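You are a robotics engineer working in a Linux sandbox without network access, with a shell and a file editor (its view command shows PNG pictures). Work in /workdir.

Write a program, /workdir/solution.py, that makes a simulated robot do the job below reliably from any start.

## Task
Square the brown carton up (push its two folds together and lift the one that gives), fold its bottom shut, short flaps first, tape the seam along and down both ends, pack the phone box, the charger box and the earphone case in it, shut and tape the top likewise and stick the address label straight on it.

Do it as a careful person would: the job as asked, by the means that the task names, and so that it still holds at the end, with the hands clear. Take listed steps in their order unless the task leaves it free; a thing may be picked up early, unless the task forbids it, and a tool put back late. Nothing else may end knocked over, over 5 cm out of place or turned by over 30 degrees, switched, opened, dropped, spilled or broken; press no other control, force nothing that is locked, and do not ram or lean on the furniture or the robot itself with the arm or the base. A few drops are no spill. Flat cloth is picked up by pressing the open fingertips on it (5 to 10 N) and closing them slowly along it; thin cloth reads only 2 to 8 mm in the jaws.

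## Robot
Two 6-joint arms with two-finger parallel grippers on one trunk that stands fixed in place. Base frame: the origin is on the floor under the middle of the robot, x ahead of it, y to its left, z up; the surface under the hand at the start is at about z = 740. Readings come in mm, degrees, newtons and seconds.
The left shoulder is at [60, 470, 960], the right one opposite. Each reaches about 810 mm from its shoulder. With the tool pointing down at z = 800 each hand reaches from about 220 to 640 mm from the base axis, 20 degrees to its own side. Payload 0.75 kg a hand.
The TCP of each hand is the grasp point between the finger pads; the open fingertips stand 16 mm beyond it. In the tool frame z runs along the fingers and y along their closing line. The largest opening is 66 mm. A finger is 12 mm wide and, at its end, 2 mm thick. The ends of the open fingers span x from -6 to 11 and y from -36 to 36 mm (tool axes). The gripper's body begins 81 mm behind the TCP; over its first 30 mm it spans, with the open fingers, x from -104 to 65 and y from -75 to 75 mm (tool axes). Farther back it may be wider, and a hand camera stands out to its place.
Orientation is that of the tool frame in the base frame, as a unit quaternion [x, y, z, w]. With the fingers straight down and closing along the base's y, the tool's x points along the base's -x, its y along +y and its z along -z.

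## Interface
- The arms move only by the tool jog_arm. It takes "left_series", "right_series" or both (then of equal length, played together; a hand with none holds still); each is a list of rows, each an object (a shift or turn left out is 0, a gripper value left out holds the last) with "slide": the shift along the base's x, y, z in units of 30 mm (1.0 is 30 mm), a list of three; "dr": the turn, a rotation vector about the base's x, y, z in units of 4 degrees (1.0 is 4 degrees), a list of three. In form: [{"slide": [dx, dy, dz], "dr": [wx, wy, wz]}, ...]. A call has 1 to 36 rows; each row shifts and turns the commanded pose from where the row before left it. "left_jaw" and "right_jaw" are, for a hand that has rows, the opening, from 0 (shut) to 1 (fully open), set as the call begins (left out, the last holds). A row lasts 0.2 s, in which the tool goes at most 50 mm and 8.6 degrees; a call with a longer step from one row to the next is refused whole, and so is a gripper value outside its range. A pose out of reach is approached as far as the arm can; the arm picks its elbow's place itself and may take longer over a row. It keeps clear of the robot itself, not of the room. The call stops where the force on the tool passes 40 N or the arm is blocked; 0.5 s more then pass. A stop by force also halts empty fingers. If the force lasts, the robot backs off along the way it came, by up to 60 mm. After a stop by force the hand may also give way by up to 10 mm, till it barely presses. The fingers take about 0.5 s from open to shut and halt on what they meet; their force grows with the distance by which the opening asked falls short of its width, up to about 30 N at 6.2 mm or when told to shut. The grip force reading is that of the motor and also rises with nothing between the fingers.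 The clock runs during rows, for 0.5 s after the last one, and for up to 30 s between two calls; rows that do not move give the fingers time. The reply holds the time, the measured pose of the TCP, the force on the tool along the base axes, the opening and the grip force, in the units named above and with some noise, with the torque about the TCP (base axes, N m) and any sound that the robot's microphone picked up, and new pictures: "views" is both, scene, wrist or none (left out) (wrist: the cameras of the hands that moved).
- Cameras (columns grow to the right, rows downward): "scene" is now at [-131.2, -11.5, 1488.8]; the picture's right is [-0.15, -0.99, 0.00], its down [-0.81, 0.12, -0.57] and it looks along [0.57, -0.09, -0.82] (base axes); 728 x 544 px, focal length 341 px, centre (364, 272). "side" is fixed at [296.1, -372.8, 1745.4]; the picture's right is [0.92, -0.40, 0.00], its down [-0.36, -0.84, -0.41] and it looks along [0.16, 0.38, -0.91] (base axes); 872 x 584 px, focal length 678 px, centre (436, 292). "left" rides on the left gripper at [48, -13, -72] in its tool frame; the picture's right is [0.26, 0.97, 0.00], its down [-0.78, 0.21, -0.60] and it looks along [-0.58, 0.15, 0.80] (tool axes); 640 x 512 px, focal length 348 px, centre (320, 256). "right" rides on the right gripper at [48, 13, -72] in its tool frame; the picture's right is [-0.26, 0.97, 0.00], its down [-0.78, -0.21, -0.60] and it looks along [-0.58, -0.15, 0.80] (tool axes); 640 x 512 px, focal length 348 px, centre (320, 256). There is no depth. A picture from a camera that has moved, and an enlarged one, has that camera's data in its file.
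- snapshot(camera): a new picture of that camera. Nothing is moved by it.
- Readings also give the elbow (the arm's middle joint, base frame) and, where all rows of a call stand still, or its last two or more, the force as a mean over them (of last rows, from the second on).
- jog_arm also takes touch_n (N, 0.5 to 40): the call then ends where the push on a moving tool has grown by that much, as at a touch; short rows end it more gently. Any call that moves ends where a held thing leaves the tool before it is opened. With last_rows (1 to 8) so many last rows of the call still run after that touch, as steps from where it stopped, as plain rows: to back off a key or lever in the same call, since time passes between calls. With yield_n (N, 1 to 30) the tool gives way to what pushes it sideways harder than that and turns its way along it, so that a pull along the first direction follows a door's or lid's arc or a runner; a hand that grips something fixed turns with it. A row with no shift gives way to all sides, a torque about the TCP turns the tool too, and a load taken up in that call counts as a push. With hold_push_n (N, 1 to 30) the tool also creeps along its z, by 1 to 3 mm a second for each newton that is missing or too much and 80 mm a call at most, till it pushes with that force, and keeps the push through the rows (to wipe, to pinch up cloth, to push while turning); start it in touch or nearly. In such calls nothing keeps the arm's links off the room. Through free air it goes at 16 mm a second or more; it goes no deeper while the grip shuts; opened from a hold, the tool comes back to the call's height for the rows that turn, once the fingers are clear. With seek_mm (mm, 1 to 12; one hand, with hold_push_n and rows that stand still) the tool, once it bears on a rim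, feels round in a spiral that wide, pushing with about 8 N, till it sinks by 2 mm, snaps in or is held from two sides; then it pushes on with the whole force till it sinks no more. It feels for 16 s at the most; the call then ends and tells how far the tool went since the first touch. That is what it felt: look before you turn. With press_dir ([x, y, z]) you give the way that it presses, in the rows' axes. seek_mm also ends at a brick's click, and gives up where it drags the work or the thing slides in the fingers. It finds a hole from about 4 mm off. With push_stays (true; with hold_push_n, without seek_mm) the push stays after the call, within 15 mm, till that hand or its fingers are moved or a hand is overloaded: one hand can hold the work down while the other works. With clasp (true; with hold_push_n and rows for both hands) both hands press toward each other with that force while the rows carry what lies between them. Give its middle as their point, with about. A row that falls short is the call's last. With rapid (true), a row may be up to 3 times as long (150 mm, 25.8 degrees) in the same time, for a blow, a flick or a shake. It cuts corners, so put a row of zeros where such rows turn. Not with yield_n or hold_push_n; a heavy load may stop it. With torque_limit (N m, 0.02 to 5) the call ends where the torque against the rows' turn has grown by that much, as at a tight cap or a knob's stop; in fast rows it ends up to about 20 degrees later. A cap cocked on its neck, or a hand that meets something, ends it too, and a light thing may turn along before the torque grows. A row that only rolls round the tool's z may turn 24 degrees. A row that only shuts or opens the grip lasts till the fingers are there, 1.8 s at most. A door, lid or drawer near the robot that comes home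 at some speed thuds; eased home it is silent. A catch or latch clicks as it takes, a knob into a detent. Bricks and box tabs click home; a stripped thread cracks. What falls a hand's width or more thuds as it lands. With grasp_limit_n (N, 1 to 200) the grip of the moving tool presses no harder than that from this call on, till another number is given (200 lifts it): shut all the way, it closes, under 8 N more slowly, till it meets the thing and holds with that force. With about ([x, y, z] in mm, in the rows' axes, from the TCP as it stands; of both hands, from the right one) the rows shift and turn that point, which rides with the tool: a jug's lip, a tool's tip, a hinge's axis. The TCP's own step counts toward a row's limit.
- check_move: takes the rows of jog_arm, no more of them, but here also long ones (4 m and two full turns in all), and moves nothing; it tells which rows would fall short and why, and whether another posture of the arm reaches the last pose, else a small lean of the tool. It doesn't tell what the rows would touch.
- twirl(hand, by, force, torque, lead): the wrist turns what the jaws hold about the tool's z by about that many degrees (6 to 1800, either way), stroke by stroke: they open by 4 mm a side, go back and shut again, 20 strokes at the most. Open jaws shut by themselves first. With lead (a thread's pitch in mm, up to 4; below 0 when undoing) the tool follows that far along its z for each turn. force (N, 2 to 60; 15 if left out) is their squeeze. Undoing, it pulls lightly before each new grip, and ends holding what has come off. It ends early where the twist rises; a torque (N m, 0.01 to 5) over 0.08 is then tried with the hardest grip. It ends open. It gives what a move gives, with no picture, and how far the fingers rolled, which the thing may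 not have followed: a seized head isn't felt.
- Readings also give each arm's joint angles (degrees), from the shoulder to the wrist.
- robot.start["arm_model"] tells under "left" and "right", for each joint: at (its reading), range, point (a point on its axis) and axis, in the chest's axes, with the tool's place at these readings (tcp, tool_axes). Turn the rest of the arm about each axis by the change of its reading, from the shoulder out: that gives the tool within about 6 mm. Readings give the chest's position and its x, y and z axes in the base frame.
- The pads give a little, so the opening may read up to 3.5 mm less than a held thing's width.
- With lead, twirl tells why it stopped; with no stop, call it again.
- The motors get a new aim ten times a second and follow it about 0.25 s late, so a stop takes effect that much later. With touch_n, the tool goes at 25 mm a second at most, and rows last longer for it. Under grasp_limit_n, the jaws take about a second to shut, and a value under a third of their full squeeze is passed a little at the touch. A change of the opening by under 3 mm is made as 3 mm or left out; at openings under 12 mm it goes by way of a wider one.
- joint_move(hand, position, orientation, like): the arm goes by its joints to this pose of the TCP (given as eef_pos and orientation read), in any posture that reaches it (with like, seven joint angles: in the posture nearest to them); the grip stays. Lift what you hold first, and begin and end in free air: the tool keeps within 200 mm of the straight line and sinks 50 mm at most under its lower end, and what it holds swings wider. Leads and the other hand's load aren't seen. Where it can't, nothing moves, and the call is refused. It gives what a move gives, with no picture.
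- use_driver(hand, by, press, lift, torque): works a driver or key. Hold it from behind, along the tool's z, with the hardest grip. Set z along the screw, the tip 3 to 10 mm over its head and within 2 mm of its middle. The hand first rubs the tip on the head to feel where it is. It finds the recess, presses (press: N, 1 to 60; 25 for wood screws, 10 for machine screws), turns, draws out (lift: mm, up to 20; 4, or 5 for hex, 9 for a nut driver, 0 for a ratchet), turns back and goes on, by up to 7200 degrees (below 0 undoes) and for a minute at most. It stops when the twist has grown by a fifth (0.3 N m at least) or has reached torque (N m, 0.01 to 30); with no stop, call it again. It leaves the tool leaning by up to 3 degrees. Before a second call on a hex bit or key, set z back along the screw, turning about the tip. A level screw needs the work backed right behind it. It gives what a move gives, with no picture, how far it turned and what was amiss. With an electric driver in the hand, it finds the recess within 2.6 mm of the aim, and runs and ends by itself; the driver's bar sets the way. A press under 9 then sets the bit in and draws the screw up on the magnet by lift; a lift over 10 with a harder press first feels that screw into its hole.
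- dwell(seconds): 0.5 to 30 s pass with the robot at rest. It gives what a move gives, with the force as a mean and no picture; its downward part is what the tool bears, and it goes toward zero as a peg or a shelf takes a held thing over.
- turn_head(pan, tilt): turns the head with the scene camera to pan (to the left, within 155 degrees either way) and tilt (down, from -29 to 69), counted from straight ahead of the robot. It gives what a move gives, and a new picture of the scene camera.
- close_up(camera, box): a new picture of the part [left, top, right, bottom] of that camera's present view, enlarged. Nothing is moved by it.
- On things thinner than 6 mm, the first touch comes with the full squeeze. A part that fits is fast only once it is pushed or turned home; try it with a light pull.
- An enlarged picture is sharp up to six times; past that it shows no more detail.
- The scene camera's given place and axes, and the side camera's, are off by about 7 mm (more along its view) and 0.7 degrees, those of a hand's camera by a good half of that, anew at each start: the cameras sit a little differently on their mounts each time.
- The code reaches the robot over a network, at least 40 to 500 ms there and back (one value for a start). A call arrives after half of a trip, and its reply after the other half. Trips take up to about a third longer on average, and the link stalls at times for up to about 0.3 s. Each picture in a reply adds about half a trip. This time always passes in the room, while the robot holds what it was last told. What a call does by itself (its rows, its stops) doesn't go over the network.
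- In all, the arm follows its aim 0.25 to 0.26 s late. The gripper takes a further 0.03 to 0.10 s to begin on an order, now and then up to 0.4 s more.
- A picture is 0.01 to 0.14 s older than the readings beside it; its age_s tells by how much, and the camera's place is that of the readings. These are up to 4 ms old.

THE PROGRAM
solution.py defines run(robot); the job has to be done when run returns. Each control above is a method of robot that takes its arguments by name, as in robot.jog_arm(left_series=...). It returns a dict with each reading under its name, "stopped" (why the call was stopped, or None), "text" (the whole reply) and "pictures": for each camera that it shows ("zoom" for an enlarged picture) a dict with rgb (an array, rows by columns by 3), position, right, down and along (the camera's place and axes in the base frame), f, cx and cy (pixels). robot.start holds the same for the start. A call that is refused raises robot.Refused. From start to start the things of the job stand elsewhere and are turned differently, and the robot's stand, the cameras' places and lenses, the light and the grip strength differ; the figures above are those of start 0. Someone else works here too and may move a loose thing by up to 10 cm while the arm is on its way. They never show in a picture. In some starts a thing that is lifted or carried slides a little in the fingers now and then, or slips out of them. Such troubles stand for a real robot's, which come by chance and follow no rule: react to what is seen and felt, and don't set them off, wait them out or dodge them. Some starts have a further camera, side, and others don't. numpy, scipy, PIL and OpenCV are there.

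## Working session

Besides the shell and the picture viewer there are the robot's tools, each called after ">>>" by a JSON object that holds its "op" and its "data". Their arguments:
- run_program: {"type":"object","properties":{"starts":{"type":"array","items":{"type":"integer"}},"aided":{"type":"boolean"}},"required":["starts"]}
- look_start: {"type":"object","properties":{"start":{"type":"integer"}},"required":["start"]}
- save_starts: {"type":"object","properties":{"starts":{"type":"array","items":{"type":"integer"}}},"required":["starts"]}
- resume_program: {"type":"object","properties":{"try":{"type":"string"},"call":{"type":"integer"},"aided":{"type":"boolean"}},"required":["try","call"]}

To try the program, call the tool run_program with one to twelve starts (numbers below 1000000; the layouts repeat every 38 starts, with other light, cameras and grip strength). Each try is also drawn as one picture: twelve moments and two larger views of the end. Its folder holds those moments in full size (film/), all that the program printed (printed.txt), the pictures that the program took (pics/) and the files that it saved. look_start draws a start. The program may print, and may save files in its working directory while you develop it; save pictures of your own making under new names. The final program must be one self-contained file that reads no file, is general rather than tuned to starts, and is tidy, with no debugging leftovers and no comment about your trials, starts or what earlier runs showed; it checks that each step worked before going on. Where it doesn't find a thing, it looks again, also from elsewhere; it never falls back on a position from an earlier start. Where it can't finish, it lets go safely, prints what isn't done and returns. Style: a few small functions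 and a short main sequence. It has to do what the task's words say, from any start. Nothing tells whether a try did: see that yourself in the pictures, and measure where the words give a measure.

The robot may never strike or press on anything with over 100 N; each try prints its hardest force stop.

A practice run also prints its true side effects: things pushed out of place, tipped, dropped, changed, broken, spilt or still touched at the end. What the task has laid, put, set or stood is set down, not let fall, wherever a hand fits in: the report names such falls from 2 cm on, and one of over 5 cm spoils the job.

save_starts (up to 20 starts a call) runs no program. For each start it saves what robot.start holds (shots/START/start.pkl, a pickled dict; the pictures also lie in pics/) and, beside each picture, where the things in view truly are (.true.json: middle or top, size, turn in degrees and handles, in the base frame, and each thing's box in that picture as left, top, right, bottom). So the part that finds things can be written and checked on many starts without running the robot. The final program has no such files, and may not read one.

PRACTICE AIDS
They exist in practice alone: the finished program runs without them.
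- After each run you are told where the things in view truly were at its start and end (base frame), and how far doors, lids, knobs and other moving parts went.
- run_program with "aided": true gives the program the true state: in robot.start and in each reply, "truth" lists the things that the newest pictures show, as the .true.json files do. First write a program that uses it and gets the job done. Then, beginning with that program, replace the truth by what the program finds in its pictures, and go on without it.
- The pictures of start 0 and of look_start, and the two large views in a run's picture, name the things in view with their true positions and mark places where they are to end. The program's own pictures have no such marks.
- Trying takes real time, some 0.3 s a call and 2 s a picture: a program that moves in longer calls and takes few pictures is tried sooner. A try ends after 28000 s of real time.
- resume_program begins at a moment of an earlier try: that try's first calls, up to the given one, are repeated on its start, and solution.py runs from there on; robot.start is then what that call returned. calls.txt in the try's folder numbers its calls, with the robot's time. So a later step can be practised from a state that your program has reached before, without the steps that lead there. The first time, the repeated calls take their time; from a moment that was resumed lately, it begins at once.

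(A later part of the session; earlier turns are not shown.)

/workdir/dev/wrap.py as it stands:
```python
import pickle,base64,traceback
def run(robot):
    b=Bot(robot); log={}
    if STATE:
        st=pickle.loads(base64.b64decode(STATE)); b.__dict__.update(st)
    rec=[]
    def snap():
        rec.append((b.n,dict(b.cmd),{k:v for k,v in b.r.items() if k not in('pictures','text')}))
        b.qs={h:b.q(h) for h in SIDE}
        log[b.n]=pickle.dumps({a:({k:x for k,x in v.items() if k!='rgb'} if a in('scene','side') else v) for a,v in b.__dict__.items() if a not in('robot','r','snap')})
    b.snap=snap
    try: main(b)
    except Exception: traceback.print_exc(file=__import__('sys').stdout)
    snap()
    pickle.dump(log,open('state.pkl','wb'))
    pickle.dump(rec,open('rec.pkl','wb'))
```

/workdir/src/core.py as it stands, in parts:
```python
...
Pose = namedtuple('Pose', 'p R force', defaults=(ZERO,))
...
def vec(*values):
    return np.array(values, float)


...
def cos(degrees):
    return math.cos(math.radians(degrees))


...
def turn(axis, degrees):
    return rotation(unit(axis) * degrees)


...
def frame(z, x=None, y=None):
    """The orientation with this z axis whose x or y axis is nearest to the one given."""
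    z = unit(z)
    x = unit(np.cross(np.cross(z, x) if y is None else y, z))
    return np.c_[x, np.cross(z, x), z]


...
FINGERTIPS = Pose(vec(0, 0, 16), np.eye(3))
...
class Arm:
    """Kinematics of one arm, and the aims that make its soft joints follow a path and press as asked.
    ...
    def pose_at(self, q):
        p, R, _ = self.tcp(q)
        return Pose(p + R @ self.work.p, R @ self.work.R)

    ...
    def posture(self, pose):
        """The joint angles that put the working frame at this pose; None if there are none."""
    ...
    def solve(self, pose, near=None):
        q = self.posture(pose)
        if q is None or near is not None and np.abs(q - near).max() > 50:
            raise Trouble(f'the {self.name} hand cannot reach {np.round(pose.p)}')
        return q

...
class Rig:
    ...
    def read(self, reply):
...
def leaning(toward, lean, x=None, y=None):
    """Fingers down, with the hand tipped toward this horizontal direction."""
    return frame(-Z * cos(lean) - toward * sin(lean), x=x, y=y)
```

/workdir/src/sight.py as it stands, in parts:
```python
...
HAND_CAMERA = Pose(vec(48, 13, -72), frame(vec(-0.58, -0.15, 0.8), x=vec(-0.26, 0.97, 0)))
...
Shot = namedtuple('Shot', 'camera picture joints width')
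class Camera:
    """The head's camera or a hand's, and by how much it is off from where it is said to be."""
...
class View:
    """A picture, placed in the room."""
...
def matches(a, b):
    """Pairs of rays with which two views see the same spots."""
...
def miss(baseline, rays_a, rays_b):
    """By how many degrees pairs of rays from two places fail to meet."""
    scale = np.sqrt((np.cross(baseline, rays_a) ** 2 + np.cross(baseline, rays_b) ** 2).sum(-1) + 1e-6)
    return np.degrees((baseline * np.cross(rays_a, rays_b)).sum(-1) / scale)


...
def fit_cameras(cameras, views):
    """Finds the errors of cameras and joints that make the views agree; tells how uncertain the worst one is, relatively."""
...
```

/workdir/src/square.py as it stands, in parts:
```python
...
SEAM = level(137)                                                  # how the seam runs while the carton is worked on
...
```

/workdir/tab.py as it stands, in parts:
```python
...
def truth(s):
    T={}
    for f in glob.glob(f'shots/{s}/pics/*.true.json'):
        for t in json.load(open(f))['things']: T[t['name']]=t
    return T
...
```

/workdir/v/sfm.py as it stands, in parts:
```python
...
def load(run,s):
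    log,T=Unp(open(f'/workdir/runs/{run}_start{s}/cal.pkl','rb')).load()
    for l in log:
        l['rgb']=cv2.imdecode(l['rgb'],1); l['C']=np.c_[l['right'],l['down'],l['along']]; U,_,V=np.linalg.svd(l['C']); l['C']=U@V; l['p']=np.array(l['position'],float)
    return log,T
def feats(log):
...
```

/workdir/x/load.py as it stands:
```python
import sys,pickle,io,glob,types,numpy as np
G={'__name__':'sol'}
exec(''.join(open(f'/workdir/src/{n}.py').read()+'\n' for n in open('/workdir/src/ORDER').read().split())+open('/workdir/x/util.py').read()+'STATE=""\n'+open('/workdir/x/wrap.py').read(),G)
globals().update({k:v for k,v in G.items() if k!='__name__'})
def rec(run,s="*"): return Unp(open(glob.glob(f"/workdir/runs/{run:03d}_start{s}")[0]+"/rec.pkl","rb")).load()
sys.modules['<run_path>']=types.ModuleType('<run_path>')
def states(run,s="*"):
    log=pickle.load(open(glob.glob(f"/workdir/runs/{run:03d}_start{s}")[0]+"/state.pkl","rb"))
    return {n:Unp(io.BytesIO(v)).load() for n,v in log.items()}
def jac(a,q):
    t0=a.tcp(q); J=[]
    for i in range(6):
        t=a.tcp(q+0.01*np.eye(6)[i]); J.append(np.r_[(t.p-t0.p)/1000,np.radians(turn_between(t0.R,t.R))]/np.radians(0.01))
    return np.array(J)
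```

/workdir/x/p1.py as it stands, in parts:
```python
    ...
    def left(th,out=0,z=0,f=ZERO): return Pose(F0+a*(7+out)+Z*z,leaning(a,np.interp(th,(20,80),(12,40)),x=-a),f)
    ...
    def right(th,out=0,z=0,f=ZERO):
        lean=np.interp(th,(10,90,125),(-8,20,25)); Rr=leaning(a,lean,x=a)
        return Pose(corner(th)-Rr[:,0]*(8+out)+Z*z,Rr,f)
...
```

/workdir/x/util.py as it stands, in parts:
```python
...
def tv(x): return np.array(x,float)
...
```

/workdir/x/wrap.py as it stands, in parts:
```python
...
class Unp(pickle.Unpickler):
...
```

>>> {"op": "run_program", "data": {"starts": [0,2,6,8,13,17,19,22], "aided": true}}

```text
start 0: the program ran to its end; ended at 191 s after 92 calls; force stops 0; side effects: none; picture: runs/104_start0/film.png
truly, at the start (base frame, mm): phone box middle [328.0, 123.0, 757.0], turned -90.0 degrees; brown carton inside top [450.0, -99.0, 818.0], turned -128.0 degrees; charger box middle [413.0, 190.0, 757.0], turned -1.0 degrees; earphone case middle [442.0, 81.0, 752.0], turned -47.0 degrees; address label middle [587.0, 176.0, 815.0], turned -54.0 degrees; brown carton back bottom flap middle [323.0, -190.0, 751.0], turned to 0.0 degrees (shut 90.0, open 0.0); brown carton back wall middle [391.0, -243.0, 751.0], turned to 178.0 degrees (shut 90.0, open 0.0); brown carton front bottom flap middle [415.0, -72.0, 742.0], turned to 0.0 degrees (shut 90.0, open 0.0); brown carton left bottom flap middle [440.0, -47.0, 748.0], turned to 0.0 degrees (shut 90.0, open 0.0); brown carton left wall middle [505.0, -98.0, 748.0], turned to 2.0 degrees (shut 90.0, open 0.0); brown carton back top flap middle [459.0, -296.0, 751.0], turned to 0.0 degrees (shut 90.0, open 0.0); brown carton front top flap middle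 [551.0, -178.0, 742.0], turned to 0.0 degrees (shut 90.0, open 0.0); brown carton left top flap middle [570.0, -148.0, 748.0], turned to 0.0 degrees (shut 90.0, open 0.0); yellow test lead middle [325.0, 386.0, 743.0]; label feeder middle [608.0, 192.0, 777.0], turned -54.0 degrees; white test lead middle [430.0, 389.0, 742.0]
truly, at the end (base frame, mm): brown carton middle [483.0, -125.0, 742.0], turned -128.0 degrees; phone box middle [328.0, 123.0, 757.0], turned -90.0 degrees; brown carton inside top [450.0, -99.0, 818.0], turned -128.0 degrees; charger box middle [413.0, 190.0, 757.0], turned -1.0 degrees; earphone case middle [442.0, 81.0, 752.0], turned -47.0 degrees; address label middle [587.0, 176.0, 815.0], turned -54.0 degrees; yellow banana plug middle [303.0, 533.0, 746.0], turned 0.0 degrees; yellow banana plug middle [347.0, 533.0, 746.0], turned 0.0 degrees; white usb plug middle [408.0, 531.0, 744.0], turned 0.0 degrees; yellow test lead middle [325.0, 386.0, 743.0]; white usb plug middle [452.0, 531.0, 744.0], turned 0.0 degrees; white test lead middle [430.0, 389.0, 742.0]; brown carton right top flap middle [434.0, -322.0, 744.0], turned to -0.0 degrees (shut 90.0, open 0.0); blue tape gun middle [532.0, -454.0, 769.0], turned 16.0 degrees; brown carton right wall middle [369.0, -271.0, 744.0], turned to 2.0 degrees (shut 90.0, open 0.0); brown carton back top flap middle [459.0, -296.0, 751.0], turned to 0.0 degrees (shut 90.0, open 0.0)
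truly, parts that move: brown carton back bottom flap turns from 90 (shut) to 0 (open) degrees: 0 at the start, 0 to 0 on the way, 0 at the end; brown carton back wall turns from 90 (shut) to 0 (open) degrees: 178 at the start, 178 to 178 on the way, 178 at the end; brown carton front bottom flap turns from 90 (shut) to 0 (open) degrees: 0 at the start, 0 to 0 on the way, 0 at the end; brown carton left bottom flap turns from 90 (shut) to 0 (open) degrees: 0 at the start, 0 to 0 on the way, 0 at the end; brown carton left wall turns from 90 (shut) to 0 (open) degrees: 2 at the start, 2 to 2 on the way, 2 at the end; brown carton back top flap turns from 90 (shut) to 0 (open) degrees: 0 at the start, 0 to 0 on the way, 0 at the end; brown carton front top flap turns from 90 (shut) to 0 (open) degrees: 0 at the start, 0 to 0 on the way, 0 at the end; brown carton left top flap turns from 90 (shut) to 0 (open) degrees: 0 at the start, 0 to 0 on the way, 0 at the end
cal 0.99 7533 0.05 0.9
cal 0.99 15339 0.055 0.88
Traceback (most recent call last):
  File "solution.py", line 1398, in run
    try: main(b)
         ~~~~^^^
  File "solution.py", line 1338, in main
    cal=calibrate(b); stand_back(b)
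  File "solution.py", line 567, in calibrate
    raise Trouble('the cameras show too little to calibrate the arms')
<run_path>.Trouble: the cameras show too little to calibrate the arms
[92] end L[ 276.  521. 1060.] lag[ 4. -1.  0.] F[ 2. -0. -0.] w66 R[ 283. -520. 1062.] lag[-2. -1. -1.] F[ 6. -0.  2.] w66

start 2: the program ran to its end; ended at 189 s after 92 calls; force stops 0; side effects: none; picture: runs/104_start2/film.png
truly, at the start (base frame, mm): brown carton middle [352.0, -118.0, 742.0], turned -75.0 degrees; phone box middle [354.0, 132.0, 757.0], turned -112.0 degrees; brown carton inside top [312.0, -129.0, 818.0], turned -75.0 degrees; charger box middle [511.0, 186.0, 757.0], turned -168.0 degrees; earphone case middle [473.0, 65.0, 752.0], turned 96.0 degrees; address label middle [629.0, 101.0, 815.0], turned -61.0 degrees; brown carton left bottom flap middle [264.0, -106.0, 748.0], turned to 0.0 degrees (shut 90.0, open 0.0); brown carton front bottom flap middle [269.0, -141.0, 742.0], turned to 0.0 degrees (shut 90.0, open 0.0); brown carton left wall middle [343.0, -84.0, 748.0], turned to 2.0 degrees (shut 90.0, open 0.0); brown carton left top flap middle [423.0, -63.0, 748.0], turned to 0.0 degrees (shut 90.0, open 0.0); brown carton back bottom flap middle [307.0, -285.0, 751.0], turned to 0.0 degrees (shut 90.0, open 0.0); brown carton front top flap middle [436.0, -96.0, 742.0], turned to 0.0 degrees (shut 90.0, open 0.0); brown carton back wall middle [391.0, -263.0, 751.0], turned to 178.0 degrees (shut 90.0, open 0.0); yellow test lead middle [325.0, 386.0, 743.0]; brown carton back top flap middle [474.0, -241.0, 751.0], turned to 0.0 degrees (shut 90.0, open 0.0); white test lead middle [430.0, 389.0, 742.0]
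truly, at the end (base frame, mm): brown carton middle [352.0, -118.0, 742.0], turned -75.0 degrees; phone box middle [354.0, 132.0, 757.0], turned -112.0 degrees; brown carton inside top [312.0, -129.0, 818.0], turned -75.0 degrees; charger box middle [511.0, 186.0, 757.0], turned -168.0 degrees; earphone case middle [473.0, 65.0, 752.0], turned 96.0 degrees; address label middle [629.0, 101.0, 815.0], turned -61.0 degrees; yellow banana plug middle [303.0, 533.0, 746.0], turned 0.0 degrees; yellow banana plug middle [347.0, 533.0, 746.0], turned 0.0 degrees; white usb plug middle [408.0, 531.0, 744.0], turned 0.0 degrees; yellow test lead middle [325.0, 386.0, 743.0]; white usb plug middle [452.0, 531.0, 744.0], turned 0.0 degrees; white test lead middle [430.0, 389.0, 742.0]; brown carton right bottom flap middle [320.0, -318.0, 744.0], turned to -0.0 degrees (shut 90.0, open 0.0); blue tape gun middle [497.0, -474.0, 769.0], turned -1.0 degrees; brown carton back bottom flap middle [307.0, -285.0, 751.0], turned to 0.0 degrees (shut 90.0, open 0.0); brown carton right wall middle [400.0, -297.0, 744.0], turned to 2.0 degrees (shut 90.0, open 0.0)
truly, parts that move: brown carton left bottom flap turns from 90 (shut) to 0 (open) degrees: 0 at the start, 0 to 0 on the way, 0 at the end; brown carton front bottom flap turns from 90 (shut) to 0 (open) degrees: 0 at the start, 0 to 0 on the way, 0 at the end; brown carton left wall turns from 90 (shut) to 0 (open) degrees: 2 at the start, 2 to 2 on the way, 2 at the end; brown carton left top flap turns from 90 (shut) to 0 (open) degrees: 0 at the start, 0 to 0 on the way, 0 at the end; brown carton back bottom flap turns from 90 (shut) to 0 (open) degrees: 0 at the start, 0 to 0 on the way, 0 at the end; brown carton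 front top flap turns from 90 (shut) to 0 (open) degrees: 0 at the start, 0 to 0 on the way, 0 at the end; brown carton back wall turns from 90 (shut) to 0 (open) degrees: 178 at the start, 178 to 178 on the way, 178 at the end; brown carton back top flap turns from 90 (shut) to 0 (open) degrees: 0 at the start, 0 to 0 on the way, 0 at the end
cal 0.99 8457 0.033 0.93
cal 0.98 18547 0.035 0.93
Traceback (most recent call last):
  File "solution.py", line 1398, in run
    try: main(b)
         ~~~~^^^
  File "solution.py", line 1338, in main
    cal=calibrate(b); stand_back(b)
  File "solution.py", line 567, in calibrate
    raise Trouble('the cameras show too little to calibrate the arms')
<run_path>.Trouble: the cameras show too little to calibrate the arms
[92] end L[ 278.  521. 1061.] lag[ 2. -1. -1.] F[2. 0. 0.] w66 R[ 279. -520. 1062.] lag[ 1. -0. -2.] F[ 5. -0.  2.] w66

start 6: the program ran to its end; ended at 191 s after 92 calls; force stops 0; side effects: none; picture: runs/104_start6/film.png
truly, at the start (base frame, mm): phone box middle [396.0, 95.0, 757.0], turned 29.0 degrees; brown carton inside top [288.0, -143.0, 818.0], turned -74.0 degrees; charger box middle [507.0, -89.0, 757.0], turned 143.0 degrees; earphone case middle [361.0, 210.0, 752.0], turned -65.0 degrees; address label middle [585.0, 89.0, 815.0], turned -86.0 degrees; brown carton back wall middle [369.0, -276.0, 751.0], turned to 178.0 degrees (shut 90.0, open 0.0); label feeder middle [611.0, 91.0, 777.0], turned -86.0 degrees; brown carton back bottom flap middle [286.0, -299.0, 751.0], turned to 0.0 degrees (shut 90.0, open 0.0); brown carton back top flap middle [452.0, -252.0, 751.0], turned to 0.0 degrees (shut 90.0, open 0.0); brown carton left top flap middle [399.0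, -75.0, 748.0], turned to 0.0 degrees (shut 90.0, open 0.0); brown carton left wall middle [319.0, -97.0, 748.0], turned to 2.0 degrees (shut 90.0, open 0.0); brown carton front bottom flap middle [246.0, -155.0, 742.0], turned to 0.0 degrees (shut 90.0, open 0.0); brown carton front top flap middle [412.0, -108.0, 742.0], turned to 0.0 degrees (shut 90.0, open 0.0); brown carton left bottom flap middle [240.0, -120.0, 748.0], turned to 0.0 degrees (shut 90.0, open 0.0); white test lead middle [380.0, 389.0, 742.0]; yellow test lead middle [275.0, 387.0, 743.0]
truly, at the end (base frame, mm): brown carton middle [329.0, -131.0, 742.0], turned -74.0 degrees; phone box middle [396.0, 95.0, 757.0], turned 29.0 degrees; brown carton inside top [288.0, -143.0, 818.0], turned -74.0 degrees; charger box middle [507.0, -89.0, 757.0], turned 143.0 degrees; earphone case middle [361.0, 210.0, 752.0], turned -65.0 degrees; address label middle [585.0, 89.0, 815.0], turned -86.0 degrees; yellow banana plug middle [297.0, 534.0, 746.0], turned 0.0 degrees; yellow banana plug middle [253.0, 534.0, 746.0], turned 0.0 degrees; white usb plug middle [358.0, 532.0, 744.0], turned 0.0 degrees; blue tape gun middle [417.0, -451.0, 769.0], turned 7.0 degrees; white usb plug middle [402.0, 531.0, 744.0], turned 0.0 degrees; yellow test lead middle [275.0, 387.0, 743.0]; white test lead middle [380.0, 389.0, 742.0]; brown carton right bottom flap middle [299.0, -332.0, 744.0], turned to -0.0 degrees (shut 90.0, open 0.0); brown carton back bottom flap middle [286.0, -299.0, 751.0], turned to 0.0 degrees (shut 90.0, open 0.0); brown carton back wall middle [369.0, -276.0, 751.0], turned to 178.0 degrees (shut 90.0, open 0.0)
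truly, parts that move: brown carton back wall turns from 90 (shut) to 0 (open) degrees: 178 at the start, 178 to 178 on the way, 178 at the end; brown carton back bottom flap turns from 90 (shut) to 0 (open) degrees: 0 at the start, 0 to 0 on the way, 0 at the end; brown carton back top flap turns from 90 (shut) to 0 (open) degrees: 0 at the start, 0 to 0 on the way, 0 at the end; brown carton left top flap turns from 90 (shut) to 0 (open) degrees: 0 at the start, 0 to 0 on the way, 0 at the end; brown carton left wall turns from 90 (shut) to 0 (open) degrees: 2 at the start, 2 to 2 on the way, 2 at the end; brown carton front bottom flap turns from 90 (shut) to 0 (open) degrees: 0 at the start, 0 to 0 on the way, 0 at the end; brown carton front top flap turns from 90 (shut) to 0 (open) degrees: 0 at the start, 0 to 0 on the way, 0 at the end; brown carton left bottom flap turns from 90 (shut) to 0 (open) degrees: 0 at the start, 0 to 0 on the way, 0 at the end
cal 0.99 7215 0.038 0.94
cal 0.98 16223 0.039 0.93
Traceback (most recent call last):
  File "solution.py", line 1398, in run
    try: main(b)
         ~~~~^^^
  File "solution.py", line 1338, in main
    cal=calibrate(b); stand_back(b)
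  File "solution.py", line 567, in calibrate
    raise Trouble('the cameras show too little to calibrate the arms')
<run_path>.Trouble: the cameras show too little to calibrate the arms
[92] end L[ 279.  520. 1063.] lag[ 0. -0. -4.] F[2. 1. 0.] w66 R[ 281. -518. 1060.] lag[-0. -3.  0.] F[ 6. -1.  3.] w66

start 8: the program ran to its end; ended at 199 s after 92 calls; force stops 0; side effects: none; picture: runs/104_start8/film.png
truly, at the start (base frame, mm): brown carton middle [512.0, -218.0, 742.0], turned -83.0 degrees; phone box middle [405.0, -26.0, 757.0], turned -9.0 degrees; brown carton inside top [470.0, -223.0, 818.0], turned -83.0 degrees; charger box middle [395.0, 120.0, 757.0], turned 35.0 degrees; earphone case middle [499.0, 131.0, 752.0], turned 18.0 degrees; address label middle [558.0, 1.0, 815.0], turned -78.0 degrees; brown carton left bottom flap middle [426.0, -193.0, 748.0], turned to 0.0 degrees (shut 90.0, open 0.0); yellow test lead middle [375.0, 287.0, 743.0]; brown carton front bottom flap middle [426.0, -228.0, 742.0], turned to 0.0 degrees (shut 90.0, open 0.0); label feeder middle [583.0, 7.0, 777.0], turned -78.0 degrees; brown carton back bottom flap middle [444.0, -377.0, 751.0], turned to 0.0 degrees (shut 90.0, open 0.0); white test lead middle [480.0, 289.0, 742.0]; brown carton left wall middle [507.0, -183.0, 748.0], turned to 2.0 degrees (shut 90.0, open 0.0); brown carton back wall middle [529.0, -367.0, 751.0], turned to 178.0 degrees (shut 90.0, open 0.0); brown carton left top flap middle [589.0, -173.0, 748.0], turned to 0.0 degrees (shut 90.0, open 0.0); brown carton front top flap middle [597.0, -208.0, 742.0], turned to 0.0 degrees (shut 90.0, open 0.0)
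truly, at the end (base frame, mm): brown carton middle [512.0, -218.0, 742.0], turned -83.0 degrees; phone box middle [405.0, -26.0, 757.0], turned -9.0 degrees; brown carton inside top [470.0, -223.0, 818.0], turned -83.0 degrees; charger box middle [395.0, 120.0, 757.0], turned 35.0 degrees; earphone case middle [499.0, 131.0, 752.0], turned 18.0 degrees; address label middle [558.0, 1.0, 815.0], turned -78.0 degrees; yellow banana plug middle [353.0, 434.0, 746.0], turned 0.0 degrees; yellow banana plug middle [397.0, 434.0, 746.0], turned 0.0 degrees; brown carton back bottom flap middle [444.0, -377.0, 751.0], turned to 0.0 degrees (shut 90.0, open 0.0); blue tape gun middle [489.0, -585.0, 769.0], turned -5.0 degrees; white usb plug middle [458.0, 432.0, 744.0], turned 0.0 degrees; white usb plug middle [502.0, 431.0, 744.0], turned 0.0 degrees; yellow test lead middle [375.0, 287.0, 743.0]; brown carton back wall middle [529.0, -367.0, 751.0], turned to 178.0 degrees (shut 90.0, open 0.0)
truly, parts that move: brown carton left bottom flap turns from 90 (shut) to 0 (open) degrees: 0 at the start, 0 to 0 on the way, 0 at the end; brown carton front bottom flap turns from 90 (shut) to 0 (open) degrees: 0 at the start, 0 to 0 on the way, 0 at the end; brown carton back bottom flap turns from 90 (shut) to 0 (open) degrees: 0 at the start, 0 to 0 on the way, 0 at the end; brown carton left wall turns from 90 (shut) to 0 (open) degrees: 2 at the start, 2 to 2 on the way, 2 at the end; brown carton back wall turns from 90 (shut) to 0 (open) degrees: 178 at the start, 178 to 178 on the way, 178 at the end; brown carton left top flap turns from 90 (shut) to 0 (open) degrees: 0 at the start, 0 to 0 on the way, 0 at the end; brown carton front top flap turns from 90 (shut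) to 0 (open) degrees: 0 at the start, 0 to 0 on the way, 0 at the end; brown carton back top flap turns from 90 (shut) to 0 (open) degrees: 0 at the start, 0 to 0 on the way, 0 at the end
cal 0.98 7665 0.035 0.93
cal 0.98 17041 0.036 0.94
Traceback (most recent call last):
  File "solution.py", line 1398, in run
    try: main(b)
         ~~~~^^^
  File "solution.py", line 1338, in main
    cal=calibrate(b); stand_back(b)
  File "solution.py", line 567, in calibrate
    raise Trouble('the cameras show too little to calibrate the arms')
<run_path>.Trouble: the cameras show too little to calibrate the arms
[92] end L[ 275.  517. 1065.] lag[ 5.  3. -5.] F[1. 0. 1.] w66 R[ 280. -518. 1058.] lag[-0. -2.  1.] F[ 5. -0.  2.] w66

start 13: the program ran to its end; ended at 204 s after 92 calls; force stops 0; side effects: none; picture: runs/104_start13/film.png
truly, at the start (base frame, mm): brown carton middle [396.0, -171.0, 742.0], turned -106.0 degrees; phone box middle [314.0, 112.0, 757.0], turned 102.0 degrees; brown carton inside top [356.0, -160.0, 818.0], turned -106.0 degrees; charger box middle [349.0, 233.0, 757.0], turned 100.0 degrees; earphone case middle [421.0, 101.0, 752.0], turned -113.0 degrees; address label middle [561.0, 189.0, 815.0], turned -114.0 degrees; brown carton left wall middle [406.0, -137.0, 748.0], turned to 2.0 degrees (shut 90.0, open 0.0); brown carton front bottom flap middle [313.0, -148.0, 742.0], turned to 0.0 degrees (shut 90.0, open 0.0); brown carton left bottom flap middle [326.0, -115.0, 748.0], turned to 0.0 degrees (shut 90.0, open 0.0); brown carton back wall middle [356.0, -315.0, 751.0], turned to 178.0 degrees (shut 90.0, open 0.0); label feeder middle [584.0, 178.0, 777.0], turned -114.0 degrees; brown carton back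 bottom flap middle [273.0, -292.0, 751.0], turned to 0.0 degrees (shut 90.0, open 0.0); brown carton left top flap middle [485.0, -159.0, 748.0], turned to 0.0 degrees (shut 90.0, open 0.0); brown carton front top flap middle [480.0, -194.0, 742.0], turned to 0.0 degrees (shut 90.0, open 0.0); yellow test lead middle [325.0, 387.0, 743.0]; brown carton back top flap middle [439.0, -339.0, 751.0], turned to 0.0 degrees (shut 90.0, open 0.0)
truly, at the end (base frame, mm): brown carton middle [396.0, -171.0, 742.0], turned -106.0 degrees; phone box middle [314.0, 112.0, 757.0], turned 102.0 degrees; brown carton inside top [356.0, -160.0, 818.0], turned -106.0 degrees; charger box middle [349.0, 233.0, 757.0], turned 100.0 degrees; earphone case middle [421.0, 101.0, 752.0], turned -113.0 degrees; address label middle [561.0, 189.0, 815.0], turned -114.0 degrees; yellow banana plug middle [303.0, 534.0, 746.0], turned 0.0 degrees; yellow banana plug middle [347.0, 534.0, 746.0], turned 0.0 degrees; white usb plug middle [408.0, 532.0, 744.0], turned 0.0 degrees; yellow test lead middle [325.0, 387.0, 743.0]; brown carton right wall middle [347.0, -349.0, 744.0], turned to 2.0 degrees (shut 90.0, open 0.0); white usb plug middle [452.0, 531.0, 744.0], turned 0.0 degrees; brown carton back wall middle [356.0, -315.0, 751.0], turned to 178.0 degrees (shut 90.0, open 0.0); brown carton right top flap middle [426.0, -371.0, 744.0], turned to -0.0 degrees (shut 90.0, open 0.0); white test lead middle [430.0, 389.0, 742.0]; brown carton back bottom flap middle [273.0, -292.0, 751.0], turned to 0.0 degrees (shut 90.0, open 0.0)
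truly, parts that move: brown carton left wall turns from 90 (shut) to 0 (open) degrees: 2 at the start, 2 to 2 on the way, 2 at the end; brown carton front bottom flap turns from 90 (shut) to 0 (open) degrees: 0 at the start, 0 to 0 on the way, 0 at the end; brown carton left bottom flap turns from 90 (shut) to 0 (open) degrees: 0 at the start, 0 to 0 on the way, 0 at the end; brown carton back wall turns from 90 (shut) to 0 (open) degrees: 178 at the start, 178 to 178 on the way, 178 at the end; brown carton back bottom flap turns from 90 (shut) to 0 (open) degrees: 0 at the start, 0 to 0 on the way, 0 at the end; brown carton left top flap turns from 90 (shut) to 0 (open) degrees: 0 at the start, 0 to 0 on the way, 0 at the end; brown carton front top flap turns from 90 (shut) to 0 (open) degrees: 0 at the start, 0 to 0 on the way, 0 at the end; brown carton back top flap turns from 90 (shut) to 0 (open) degrees: 0 at the start, 0 to 0 on the way, 0 at the end
cal 0.98 8790 0.033 0.94
cal 0.98 18771 0.036 0.93
Traceback (most recent call last):
  File "solution.py", line 1398, in run
    try: main(b)
         ~~~~^^^
  File "solution.py", line 1338, in main
    cal=calibrate(b); stand_back(b)
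  File "solution.py", line 567, in calibrate
    raise Trouble('the cameras show too little to calibrate the arms')
<run_path>.Trouble: the cameras show too little to calibrate the arms
[92] end L[ 278.  519. 1060.] lag[ 2.  1. -1.] F[2. 0. 0.] w66 R[ 281. -519. 1061.] lag[-1. -1. -1.] F[ 6. -2.  4.] w66

start 17: the program ran to its end; ended at 211 s after 92 calls; force stops 0; side effects: none; picture: runs/104_start17/film.png
truly, at the start (base frame, mm): phone box middle [331.0, 81.0, 757.0], turned -64.0 degrees; brown carton inside top [325.0, -179.0, 818.0], turned -97.0 degrees; charger box middle [450.0, 104.0, 757.0], turned -49.0 degrees; earphone case middle [599.0, 138.0, 752.0], turned 57.0 degrees; address label middle [556.0, 3.0, 815.0], turned -100.0 degrees; brown carton left wall middle [371.0, -149.0, 748.0], turned to 2.0 degrees (shut 90.0, open 0.0); brown carton left top flap middle [453.0, -159.0, 748.0], turned to 0.0 degrees (shut 90.0, open 0.0); brown carton left bottom flap middle [289.0, -139.0, 748.0], turned to 0.0 degrees (shut 90.0, open 0.0); brown carton front top flap middle [452.0, -194.0, 742.0], turned to 0.0 degrees (shut 90.0, open 0.0); brown carton front bottom flap middle [281.0, -173.0, 742.0], turned to 0.0 degrees (shut 90.0, open 0.0); brown carton back wall middle [348.0, -333.0, 751.0], turned to 178.0 degrees (shut 90.0, open 0.0); brown carton back top flap middle [434.0, -343.0, 751.0], turned to 0.0 degrees (shut 90.0, open 0.0); brown carton back bottom flap middle [263.0, -322.0, 751.0], turned to 0.0 degrees (shut 90.0, open 0.0); dust brush middle [418.0, 902.0, 790.0], turned -90.0 degrees; bench supply middle [595.0, 720.0, 810.0], turned -90.0 degrees; label feeder middle [582.0, -2.0, 777.0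], turned -100.0 degrees
truly, at the end (base frame, mm): brown carton middle [367.0, -184.0, 742.0], turned -97.0 degrees; phone box middle [331.0, 81.0, 757.0], turned -64.0 degrees; brown carton inside top [325.0, -179.0, 818.0], turned -97.0 degrees; charger box middle [450.0, 104.0, 757.0], turned -49.0 degrees; earphone case middle [599.0, 138.0, 752.0], turned 57.0 degrees; address label middle [556.0, 3.0, 815.0], turned -100.0 degrees; yellow banana plug middle [303.0, 434.0, 746.0], turned 0.0 degrees; yellow banana plug middle [347.0, 434.0, 746.0], turned 0.0 degrees; white usb plug middle [408.0, 432.0, 744.0], turned 0.0 degrees; brown carton right bottom flap middle [262.0, -357.0, 744.0], turned to -0.0 degrees (shut 90.0, open 0.0); brown carton right wall middle [344.0, -368.0, 744.0], turned to 2.0 degrees (shut 90.0, open 0.0); brown carton back bottom flap middle [263.0, -322.0, 751.0], turned to 0.0 degrees (shut 90.0, open 0.0); brown carton back wall middle [348.0, -333.0, 751.0], turned to 178.0 degrees (shut 90.0, open 0.0); white usb plug middle [452.0, 431.0, 744.0], turned 0.0 degrees; brown carton right top flap middle [426.0, -378.0, 744.0], turned to -0.0 degrees (shut 90.0, open 0.0); brown carton back top flap middle [434.0, -343.0, 751.0], turned to 0.0 degrees (shut 90.0, open 0.0)
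truly, parts that move: brown carton left wall turns from 90 (shut) to 0 (open) degrees: 2 at the start, 2 to 2 on the way, 2 at the end; brown carton left top flap turns from 90 (shut) to 0 (open) degrees: 0 at the start, 0 to 0 on the way, 0 at the end; brown carton left bottom flap turns from 90 (shut) to 0 (open) degrees: 0 at the start, 0 to 0 on the way, 0 at the end; brown carton front top flap turns from 90 (shut) to 0 (open) degrees: 0 at the start, 0 to 0 on the way, 0 at the end; brown carton front bottom flap turns from 90 (shut) to 0 (open) degrees: 0 at the start, 0 to 0 on the way, 0 at the end; brown carton back wall turns from 90 (shut) to 0 (open) degrees: 178 at the start, 178 to 178 on the way, 178 at the end; brown carton back top flap turns from 90 (shut) to 0 (open) degrees: 0 at the start, 0 to 0 on the way, 0 at the end; brown carton back bottom flap turns from 90 (shut) to 0 (open) degrees: 0 at the start, 0 to 0 on the way, 0 at the end
cal 0.98 10325 0.041 0.93
cal 0.97 23231 0.044 0.94
Traceback (most recent call last):
  File "solution.py", line 1398, in run
    try: main(b)
         ~~~~^^^
  File "solution.py", line 1338, in main
    cal=calibrate(b); stand_back(b)
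  File "solution.py", line 567, in calibrate
    raise Trouble('the cameras show too little to calibrate the arms')
<run_path>.Trouble: the cameras show too little to calibrate the arms
[92] end L[ 278.  522. 1058.] lag[ 2. -2.  2.] F[1. 0. 1.] w66 R[ 281. -520. 1062.] lag[-1. -0. -2.] F[ 6. -2.  2.] w66

start 19: the program ran to its end; ended at 204 s after 92 calls; force stops 0; side effects: none; picture: runs/104_start19/film.png
truly, at the start (base frame, mm): brown carton middle [470.0, -66.0, 742.0], turned -89.0 degrees; phone box middle [420.0, 130.0, 757.0], turned -88.0 degrees; brown carton inside top [428.0, -67.0, 818.0], turned -89.0 degrees; charger box middle [480.0, 246.0, 757.0], turned 89.0 degrees; earphone case middle [592.0, 250.0, 752.0], turned 88.0 degrees; address label middle [685.0, 130.0, 815.0], turned -90.0 degrees; brown carton left bottom flap middle [387.0, -33.0, 748.0], turned to 0.0 degrees (shut 90.0, open 0.0); brown carton front bottom flap middle [384.0, -68.0, 742.0], turned to 0.0 degrees (shut 90.0, open 0.0); brown carton back bottom flap middle [387.0, -218.0, 751.0], turned to 0.0 degrees (shut 90.0, open 0.0); brown carton left wall middle [469.0, -31.0, 748.0], turned to 2.0 degrees (shut 90.0, open 0.0); brown carton back wall middle [473.0, -216.0, 751.0], turned to 178.0 degrees (shut 90.0, open 0.0); yellow test lead middle [425.0, 387.0, 743.0]; brown carton left top flap middle [551.0, -29.0, 748.0], turned to 0.0 degrees (shut 90.0, open 0.0); brown carton front top flap middle [556.0, -64.0, 742.0], turned to 0.0 degrees (shut 90.0, open 0.0); brown carton back top flap middle [559.0, -214.0, 751.0], turned to 0.0 degrees (shut 90.0, open 0.0); white test lead middle [530.0, 389.0, 742.0]
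truly, at the end (base frame, mm): brown carton middle [470.0, -66.0, 742.0], turned -89.0 degrees; phone box middle [420.0, 130.0, 757.0], turned -88.0 degrees; brown carton inside top [428.0, -67.0, 818.0], turned -89.0 degrees; charger box middle [480.0, 246.0, 757.0], turned 89.0 degrees; earphone case middle [592.0, 250.0, 752.0], turned 88.0 degrees; address label middle [685.0, 130.0, 815.0], turned -90.0 degrees; yellow banana plug middle [403.0, 534.0, 746.0], turned 0.0 degrees; yellow banana plug middle [447.0, 534.0, 746.0], turned 0.0 degrees; yellow test lead middle [425.0, 387.0, 743.0]; white usb plug middle [508.0, 532.0, 744.0], turned 0.0 degrees; blue tape gun middle [564.0, -493.0, 769.0], turned 5.0 degrees; brown carton right bottom flap middle [391.0, -253.0, 744.0], turned to -0.0 degrees (shut 90.0, open 0.0); white usb plug middle [552.0, 531.0, 744.0], turned 0.0 degrees; white test lead middle [530.0, 389.0, 742.0]
truly, parts that move: brown carton left bottom flap turns from 90 (shut) to 0 (open) degrees: 0 at the start, 0 to 0 on the way, 0 at the end; brown carton front bottom flap turns from 90 (shut) to 0 (open) degrees: 0 at the start, 0 to 0 on the way, 0 at the end; brown carton back bottom flap turns from 90 (shut) to 0 (open) degrees: 0 at the start, 0 to 0 on the way, 0 at the end; brown carton left wall turns from 90 (shut) to 0 (open) degrees: 2 at the start, 2 to 2 on the way, 2 at the end; brown carton back wall turns from 90 (shut) to 0 (open) degrees: 178 at the start, 178 to 178 on the way, 178 at the end; brown carton left top flap turns from 90 (shut) to 0 (open) degrees: 0 at the start, 0 to 0 on the way, 0 at the end; brown carton front top flap turns from 90 (shut) to 0 (open) degrees: 0 at the start, 0 to 0 on the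 way, 0 at the end; brown carton back top flap turns from 90 (shut) to 0 (open) degrees: 0 at the start, 0 to 0 on the way, 0 at the end
cal 0.99 6196 0.036 0.92
cal 0.98 13390 0.04 0.93
Traceback (most recent call last):
  File "solution.py", line 1398, in run
    try: main(b)
         ~~~~^^^
  File "solution.py", line 1338, in main
    cal=calibrate(b); stand_back(b)
  File "solution.py", line 567, in calibrate
    raise Trouble('the cameras show too little to calibrate the arms')
<run_path>.Trouble: the cameras show too little to calibrate the arms
[92] end L[ 273.  521. 1061.] lag[ 7. -1. -2.] F[2. 0. 0.] w66 R[ 277. -520. 1062.] lag[ 1.  0. -2.] F[ 6. -2.  3.] w66

start 22: the program ran to its end; ended at 207 s after 92 calls; force stops 0; side effects: none; picture: runs/104_start22/film.png
truly, at the start (base frame, mm): brown carton middle [430.0, -195.0, 742.0], turned -90.0 degrees; phone box middle [374.0, 99.0, 757.0], turned -13.0 degrees; brown carton inside top [388.0, -195.0, 818.0], turned -90.0 degrees; charger box middle [511.0, 106.0, 757.0], turned 5.0 degrees; earphone case middle [399.0, -17.0, 752.0], turned 113.0 degrees; address label middle [585.0, 30.0, 815.0], turned -90.0 degrees; brown carton back bottom flap middle [344.0, -345.0, 751.0], turned to 0.0 degrees (shut 90.0, open 0.0); brown carton back wall middle [430.0, -345.0, 751.0], turned to 178.0 degrees (shut 90.0, open 0.0); brown carton front bottom flap middle [344.0, -195.0, 742.0], turned to 0.0 degrees (shut 90.0, open 0.0); brown carton left bottom flap middle [348.0, -160.0, 748.0], turned to 0.0 degrees (shut 90.0, open 0.0); brown carton left wall middle [430.0, -160.0, 748.0], turned to 2.0 degrees (shut 90.0, open 0.0); brown carton back top flap middle [516.0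, -345.0, 751.0], turned to 0.0 degrees (shut 90.0, open 0.0); brown carton front top flap middle [516.0, -195.0, 742.0], turned to 0.0 degrees (shut 90.0, open 0.0); brown carton left top flap middle [512.0, -160.0, 748.0], turned to 0.0 degrees (shut 90.0, open 0.0); yellow test lead middle [325.0, 286.0, 743.0]; white test lead middle [430.0, 289.0, 742.0]
truly, at the end (base frame, mm): brown carton middle [430.0, -195.0, 742.0], turned -90.0 degrees; phone box middle [374.0, 99.0, 757.0], turned -13.0 degrees; brown carton inside top [388.0, -195.0, 818.0], turned -90.0 degrees; charger box middle [511.0, 106.0, 757.0], turned 5.0 degrees; earphone case middle [399.0, -17.0, 752.0], turned 113.0 degrees; address label middle [585.0, 30.0, 815.0], turned -90.0 degrees; yellow banana plug middle [303.0, 433.0, 746.0], turned 0.0 degrees; yellow banana plug middle [347.0, 433.0, 746.0], turned 0.0 degrees; brown carton right bottom flap middle [348.0, -380.0, 744.0], turned to -0.0 degrees (shut 90.0, open 0.0); brown carton back bottom flap middle [344.0, -345.0, 751.0], turned to 0.0 degrees (shut 90.0, open 0.0); white usb plug middle [408.0, 431.0, 744.0], turned 0.0 degrees; blue tape gun middle [464.0, -593.0, 769.0], turned 5.0 degrees; white usb plug middle [452.0, 431.0, 744.0], turned 0.0 degrees; brown carton back wall middle [430.0, -345.0, 751.0], turned to 178.0 degrees (shut 90.0, open 0.0); yellow test lead middle [325.0, 286.0, 743.0]; brown carton back top flap middle [516.0, -345.0, 751.0], turned to 0.0 degrees (shut 90.0, open 0.0)
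truly, parts that move: brown carton back bottom flap turns from 90 (shut) to 0 (open) degrees: 0 at the start, 0 to 0 on the way, 0 at the end; brown carton back wall turns from 90 (shut) to 0 (open) degrees: 178 at the start, 178 to 178 on the way, 178 at the end; brown carton front bottom flap turns from 90 (shut) to 0 (open) degrees: 0 at the start, 0 to 0 on the way, 0 at the end; brown carton left bottom flap turns from 90 (shut) to 0 (open) degrees: 0 at the start, 0 to 0 on the way, 0 at the end; brown carton left wall turns from 90 (shut) to 0 (open) degrees: 2 at the start, 2 to 2 on the way, 2 at the end; brown carton back top flap turns from 90 (shut) to 0 (open) degrees: 0 at the start, 0 to 0 on the way, 0 at the end; brown carton front top flap turns from 90 (shut) to 0 (open) degrees: 0 at the start, 0 to 0 on the way, 0 at the end; brown carton left top flap turns from 90 (shut) to 0 (open) degrees: 0 at the start, 0 to 0 on the way, 0 at the end
cal 0.99 9855 0.041 0.93
cal 0.98 21835 0.047 0.93
Traceback (most recent call last):
  File "solution.py", line 1398, in run
    try: main(b)
         ~~~~^^^
  File "solution.py", line 1338, in main
    cal=calibrate(b); stand_back(b)
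  File "solution.py", line 567, in calibrate
    raise Trouble('the cameras show too little to calibrate the arms')
<run_path>.Trouble: the cameras show too little to calibrate the arms
[92] end L[ 277.  520. 1062.] lag[ 3. -0. -2.] F[1. 0. 0.] w66 R[ 279. -517. 1059.] lag[ 1. -3.  0.] F[ 5. -1.  3.] w66
```

```bash
cd /workdir; cat > v/base.py <<'E'
exec(open('/workdir/x/load.py').read())
import json,time
np.set_printoptions(precision=2)
class Body:
    def __init__(s,errors=None):
        s.left,s.right=s.arms=Arm('left'),Arm('right'); s.head=Camera('scene'); s.cams={c.name:c for c in(s.head,s.left.camera,s.right.camera)}
        for a in s.arms: a.joints=a.goal=np.zeros(6); a.width=66
        for k,e in (errors or {}).items():
            s.cams[k].errors=e
            if s.cams[k].arm: s.cams[k].arm.offsets=e[6:]
    def view(s,p): return View(Shot(s.cams[p['cam']],dict(p,rgb=cv2.imdecode(p['rgb'],1) if p['rgb'].ndim<3 else p['rgb']),p['joints'],p['width']))
def unp(f): return Unp(open(f,'rb')).load()
def tile(ims,cols,name='a',scale=1):
    h=max(i.shape[0] for i in ims); w=max(i.shape[1] for i in ims); M=np.zeros((h*-(-len(ims)//cols),w*cols,3),np.uint8)
    for k,i in enumerate(ims): M[k//cols*h:][:i.shape[0],k%cols*w:][:,:i.shape[1]]=i if i.ndim==3 else i[...,None]
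    cv2.imwrite(f'/workdir/tmp/{name}.png',cv2.resize(M[...,::-1],None,fx=scale,fy=scale,interpolation=cv2.INTER_AREA))
E
cat > v/r104.py <<'E'
exec(open('/workdir/v/base.py').read())
sys.path.insert(0,'/workdir'); from tab import truth
def shots(s,b):
    out=[]
    for f in sorted(glob.glob(f'/workdir/runs/104_start{s}/pics/*.png')):
        n,k=f.split('/')[-1][:-4].split('_')
        if n=='000' or k=='scene': continue
        p=json.load(open(f[:-3]+'json')); p['rgb']=cv2.imread(f)[...,::-1].copy(); q=None
        if k!='zoom':
            a=b.cams[k].arm; C=frame(p['along'],x=p['right']); R=C@(a.mirror@HAND_CAMERA.R@np.diag([a.mirror[1,1],1,1])).T
            q=a.posture(Pose(tv(p['position'])+R@(FINGERTIPS.p-a.mirror@HAND_CAMERA.p),R))
        out.append(dict(p,cam='scene' if k=='zoom' else k,joints=q,width=66))
    return out
def cloud(views):
    P=[]
    for a,b in combinations(views,2):
        m=matches(a,b)
        if not len(m): continue
        ra,rb=m[:,:3]@a.R.T,m[:,3:]@b.R.T; B=b.p-a.p; c=(ra*rb).sum(1); ok=(abs(miss(B,ra,rb))<.1)&(c<cos(18)); s=(ra@B-c*(rb@B))/(1-c*c); P.append((a.p+ra*s[:,None])[ok])
    return np.vstack(P)
WORK=lambda a:[Pose(vec(375,-190+185*a.side,745),leaning(Y*a.side,29,x=-X if a.side>0 else -Y)),Pose(vec(375,-110,900)+SEAM*a.side*80,leaning(SEAM*a.side,25,x=SEAM)),Pose(vec(480,-110+330*a.side,760),leaning(-X,25,x=-X))]
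if __name__=='__main__':
  for s in map(int,sys.argv[1:]):
    T=truth(s); out=[]; S=shots(s,Body()); feats={}
    for sel in(range(29),range(len(S)),[0,1,2]+list(range(29,len(S)))):
        b=Body(); V=[b.view(S[i]) for i in sel]
        for i,v in zip(sel,V): v.features=feats.setdefault(i,None) or v.features; feats[i]=v.features
        t=time.time(); fit_cameras(list(b.cams.values()),V); t=time.time()-t
        V=[b.view(S[i]) for i in sel]
        for i,v in zip(sel,V): v.features=feats[i]
        P=cloud(V); z=[]
        for k in('address label','phone box'):
            g=T[k]; d=(P-g['centre'])@turn(Z,g['yaw']); top=g['foot_top_z'][1]-(k[0]=='a'); m=(abs(d[:,0])<g['size'][0]/2-8)&(abs(d[:,1])<g['size'][1]/2-8)&(abs(P[:,2]-top)<12); z.append((np.median(P[m,2]-top).round(1) if m.sum() else None,int(m.sum())))
        tips=np.array([a.pose_at(np.array(Arm(a.name).solve(p))+a.offsets).p-p.p for a in b.arms for p in WORK(a)])
        out.append(tips); print(s,len(sel),f'{t:.1f}s',*[f'{a}/{n}' for a,n in z],b.left.offsets,b.right.offsets,'dtip',np.round((tips-out[0]).mean(0),1),abs(tips-out[0]-(tips-out[0]).mean(0)).max().round(1))
E
python3 v/r104.py 0 2 6 8 13 17 19 22
```

```text
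0 29 10.3s -0.3/23 -2.2/8 [ 2.13  0.4  -0.71 -1.07 -5.51 -2.08] [-2.85 -0.31  0.5   2.75  1.79  4.3 ] dtip [0. 0. 0.] 0.0
0 43 18.6s -0.9/50 -2.4/6 [ 2.02  0.45 -0.76 -1.12 -5.53 -2.07] [-2.87 -0.16  0.24  2.73  1.82  4.2 ] dtip [ 1.2  0.2 -0.2] 0.4
0 17 2.9s -0.8/24 None/0 [ 2.1   0.44 -0.48 -1.45 -5.6  -1.7 ] [-2.73 -0.15  0.32  2.7   1.79  4.35] dtip [ 0.2  1.2 -1.1] 1.0
2 29 7.4s 1.3/113 0.2/108 [-0.26  0.06 -0.27  1.02  1.06 -0.11] [-0.51 -0.29  0.27  1.18  1.17 -2.19] dtip [0. 0. 0.] 0.0
2 43 20.0s 0.5/273 0.2/107 [-0.28  0.07 -0.23  1.04  1.05 -0.06] [-0.47 -0.21  0.21  1.18  1.19 -2.16] dtip [-0.   0.3 -0.3] 0.2
2 17 4.3s -0.3/73 None/0 [-0.32  0.12 -0.18  1.09  1.09 -0.05] [-0.3  -0.17  0.2   1.18  1.17 -2.08] dtip [-0.3  1.1 -0.9] 0.6
6 29 9.9s 1.5/239 -0.1/122 [-0.26 -0.3   0.24  0.82 -1.27  0.67] [ 0.8  -0.07  0.05 -2.25 -1.52 -1.9 ] dtip [0. 0. 0.] 0.0
6 43 20.3s 1.6/480 0.1/384 [-0.29 -0.31  0.25  0.81 -1.29  0.66] [ 0.79 -0.06  0.   -2.25 -1.54 -1.92] dtip [0.3 0.1 0. ] 0.2
6 17 4.9s 1.5/102 -0.1/148 [-0.23 -0.35  0.26  0.83 -1.34  0.72] [ 0.6   0.05 -0.02 -2.27 -1.5  -2.05] dtip [ 0.2 -0.8 -0.1] 1.0
8 29 13.2s 2.7/184 1.7/347 [-0.08 -0.43  0.23  0.52 -0.51 -1.04] [-0.91 -0.23 -0.09  2.04  1.15 -0.22] dtip [0. 0. 0.] 0.0
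8 43 18.5s 2.5/426 1.4/998 [-0.11 -0.38  0.23  0.5  -0.5  -1.04] [-0.84 -0.25 -0.07  2.06  1.14 -0.14] dtip [-0.   0.4 -0.2] 0.4
8 17 3.1s 2.3/106 1.5/197 [-0.12 -0.33  0.2   0.49 -0.5  -1.06] [-0.83 -0.26 -0.05  2.04  1.1  -0.08] dtip [ 0.   0.4 -0.4] 0.5
13 29 6.7s 0.9/15 -2.3/5 [-0.07  0.03 -0.22  1.83 -1.11 -2.36] [ 0.09  0.35 -0.36 -2.18  1.6   0.47] dtip [0. 0. 0.] 0.0
13 43 15.2s -0.2/28 -3.1/5 [-0.09  0.03 -0.19  1.83 -1.14 -2.28] [ 0.08  0.32 -0.31 -2.19  1.55  0.45] dtip [ 0.   0.  -0.1] 0.2
13 17 2.6s 0.5/6 None/0 [-0.08 -0.04 -0.06  1.83 -1.15 -2.13] [ 0.19  0.27 -0.28 -2.18  1.54  0.42] dtip [-0.4  0.6 -0. ] 0.3
17 29 14.0s 2.9/140 0.4/29 [-0.07 -0.21  0.04  1.08 -1.78  4.01] [ 1.13 -0.15 -0.1  -3.81 -0.91 -1.08] dtip [0. 0. 0.] 0.0
17 43 22.6s 3.1/565 1.2/95 [-0.06 -0.27  0.08  1.07 -1.81  4.06] [ 1.12 -0.19 -0.09 -3.79 -0.91 -0.99] dtip [ 0.  -0.1  0.3] 0.1
17 17 3.9s 3.0/251 0.8/20 [ 0.01 -0.34  0.18  1.07 -1.81  4.13] [ 1.05  0.03 -0.19 -3.8  -0.83 -0.98] dtip [-0.3 -0.3 -0.2] 0.9
19 29 6.9s 2.5/5 1.0/75 [-0.29 -0.51  0.16  3.3  -2.26  1.69] [-0.96  0.19 -0.91 -0.77  4.24  5.13] dtip [0. 0. 0.] 0.0
19 43 15.2s 2.6/6 1.6/313 [-0.19 -0.5   0.18  3.29 -2.27  1.69] [-0.91 -0.   -0.63 -0.73  4.23  5.24] dtip [-1.1 -0.1  0.1] 0.6
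19 17 3.9s 2.0/2 1.4/125 [-0.29 -0.3   0.1   3.25 -2.25  1.72] [-0.73 -0.16 -0.52 -0.64  4.21  5.33] dtip [-1.1  0.8 -0.3] 1.6
22 29 15.9s 0.0/233 -0.3/107 [ 0.03 -0.26  0.5   1.41 -0.95  1.47] [ 0.62  0.15  0.06 -3.11  1.58 -1.48] dtip [0. 0. 0.] 0.0
22 43 28.3s -1.1/792 -1.5/267 [ 0.13 -0.16  0.46  1.37 -0.96  1.5 ] [ 0.58  0.03  0.32 -3.07  1.49 -1.26] dtip [-0.8 -0.5 -0.4] 0.5
22 17 4.2s -1.0/233 -1.5/71 [ 0.29 -0.14  0.43  1.3  -0.91  1.49] [ 0.48  0.14  0.36 -2.98  1.52 -1.1 ] dtip [-1.6 -1.2 -0.8] 1.1
```

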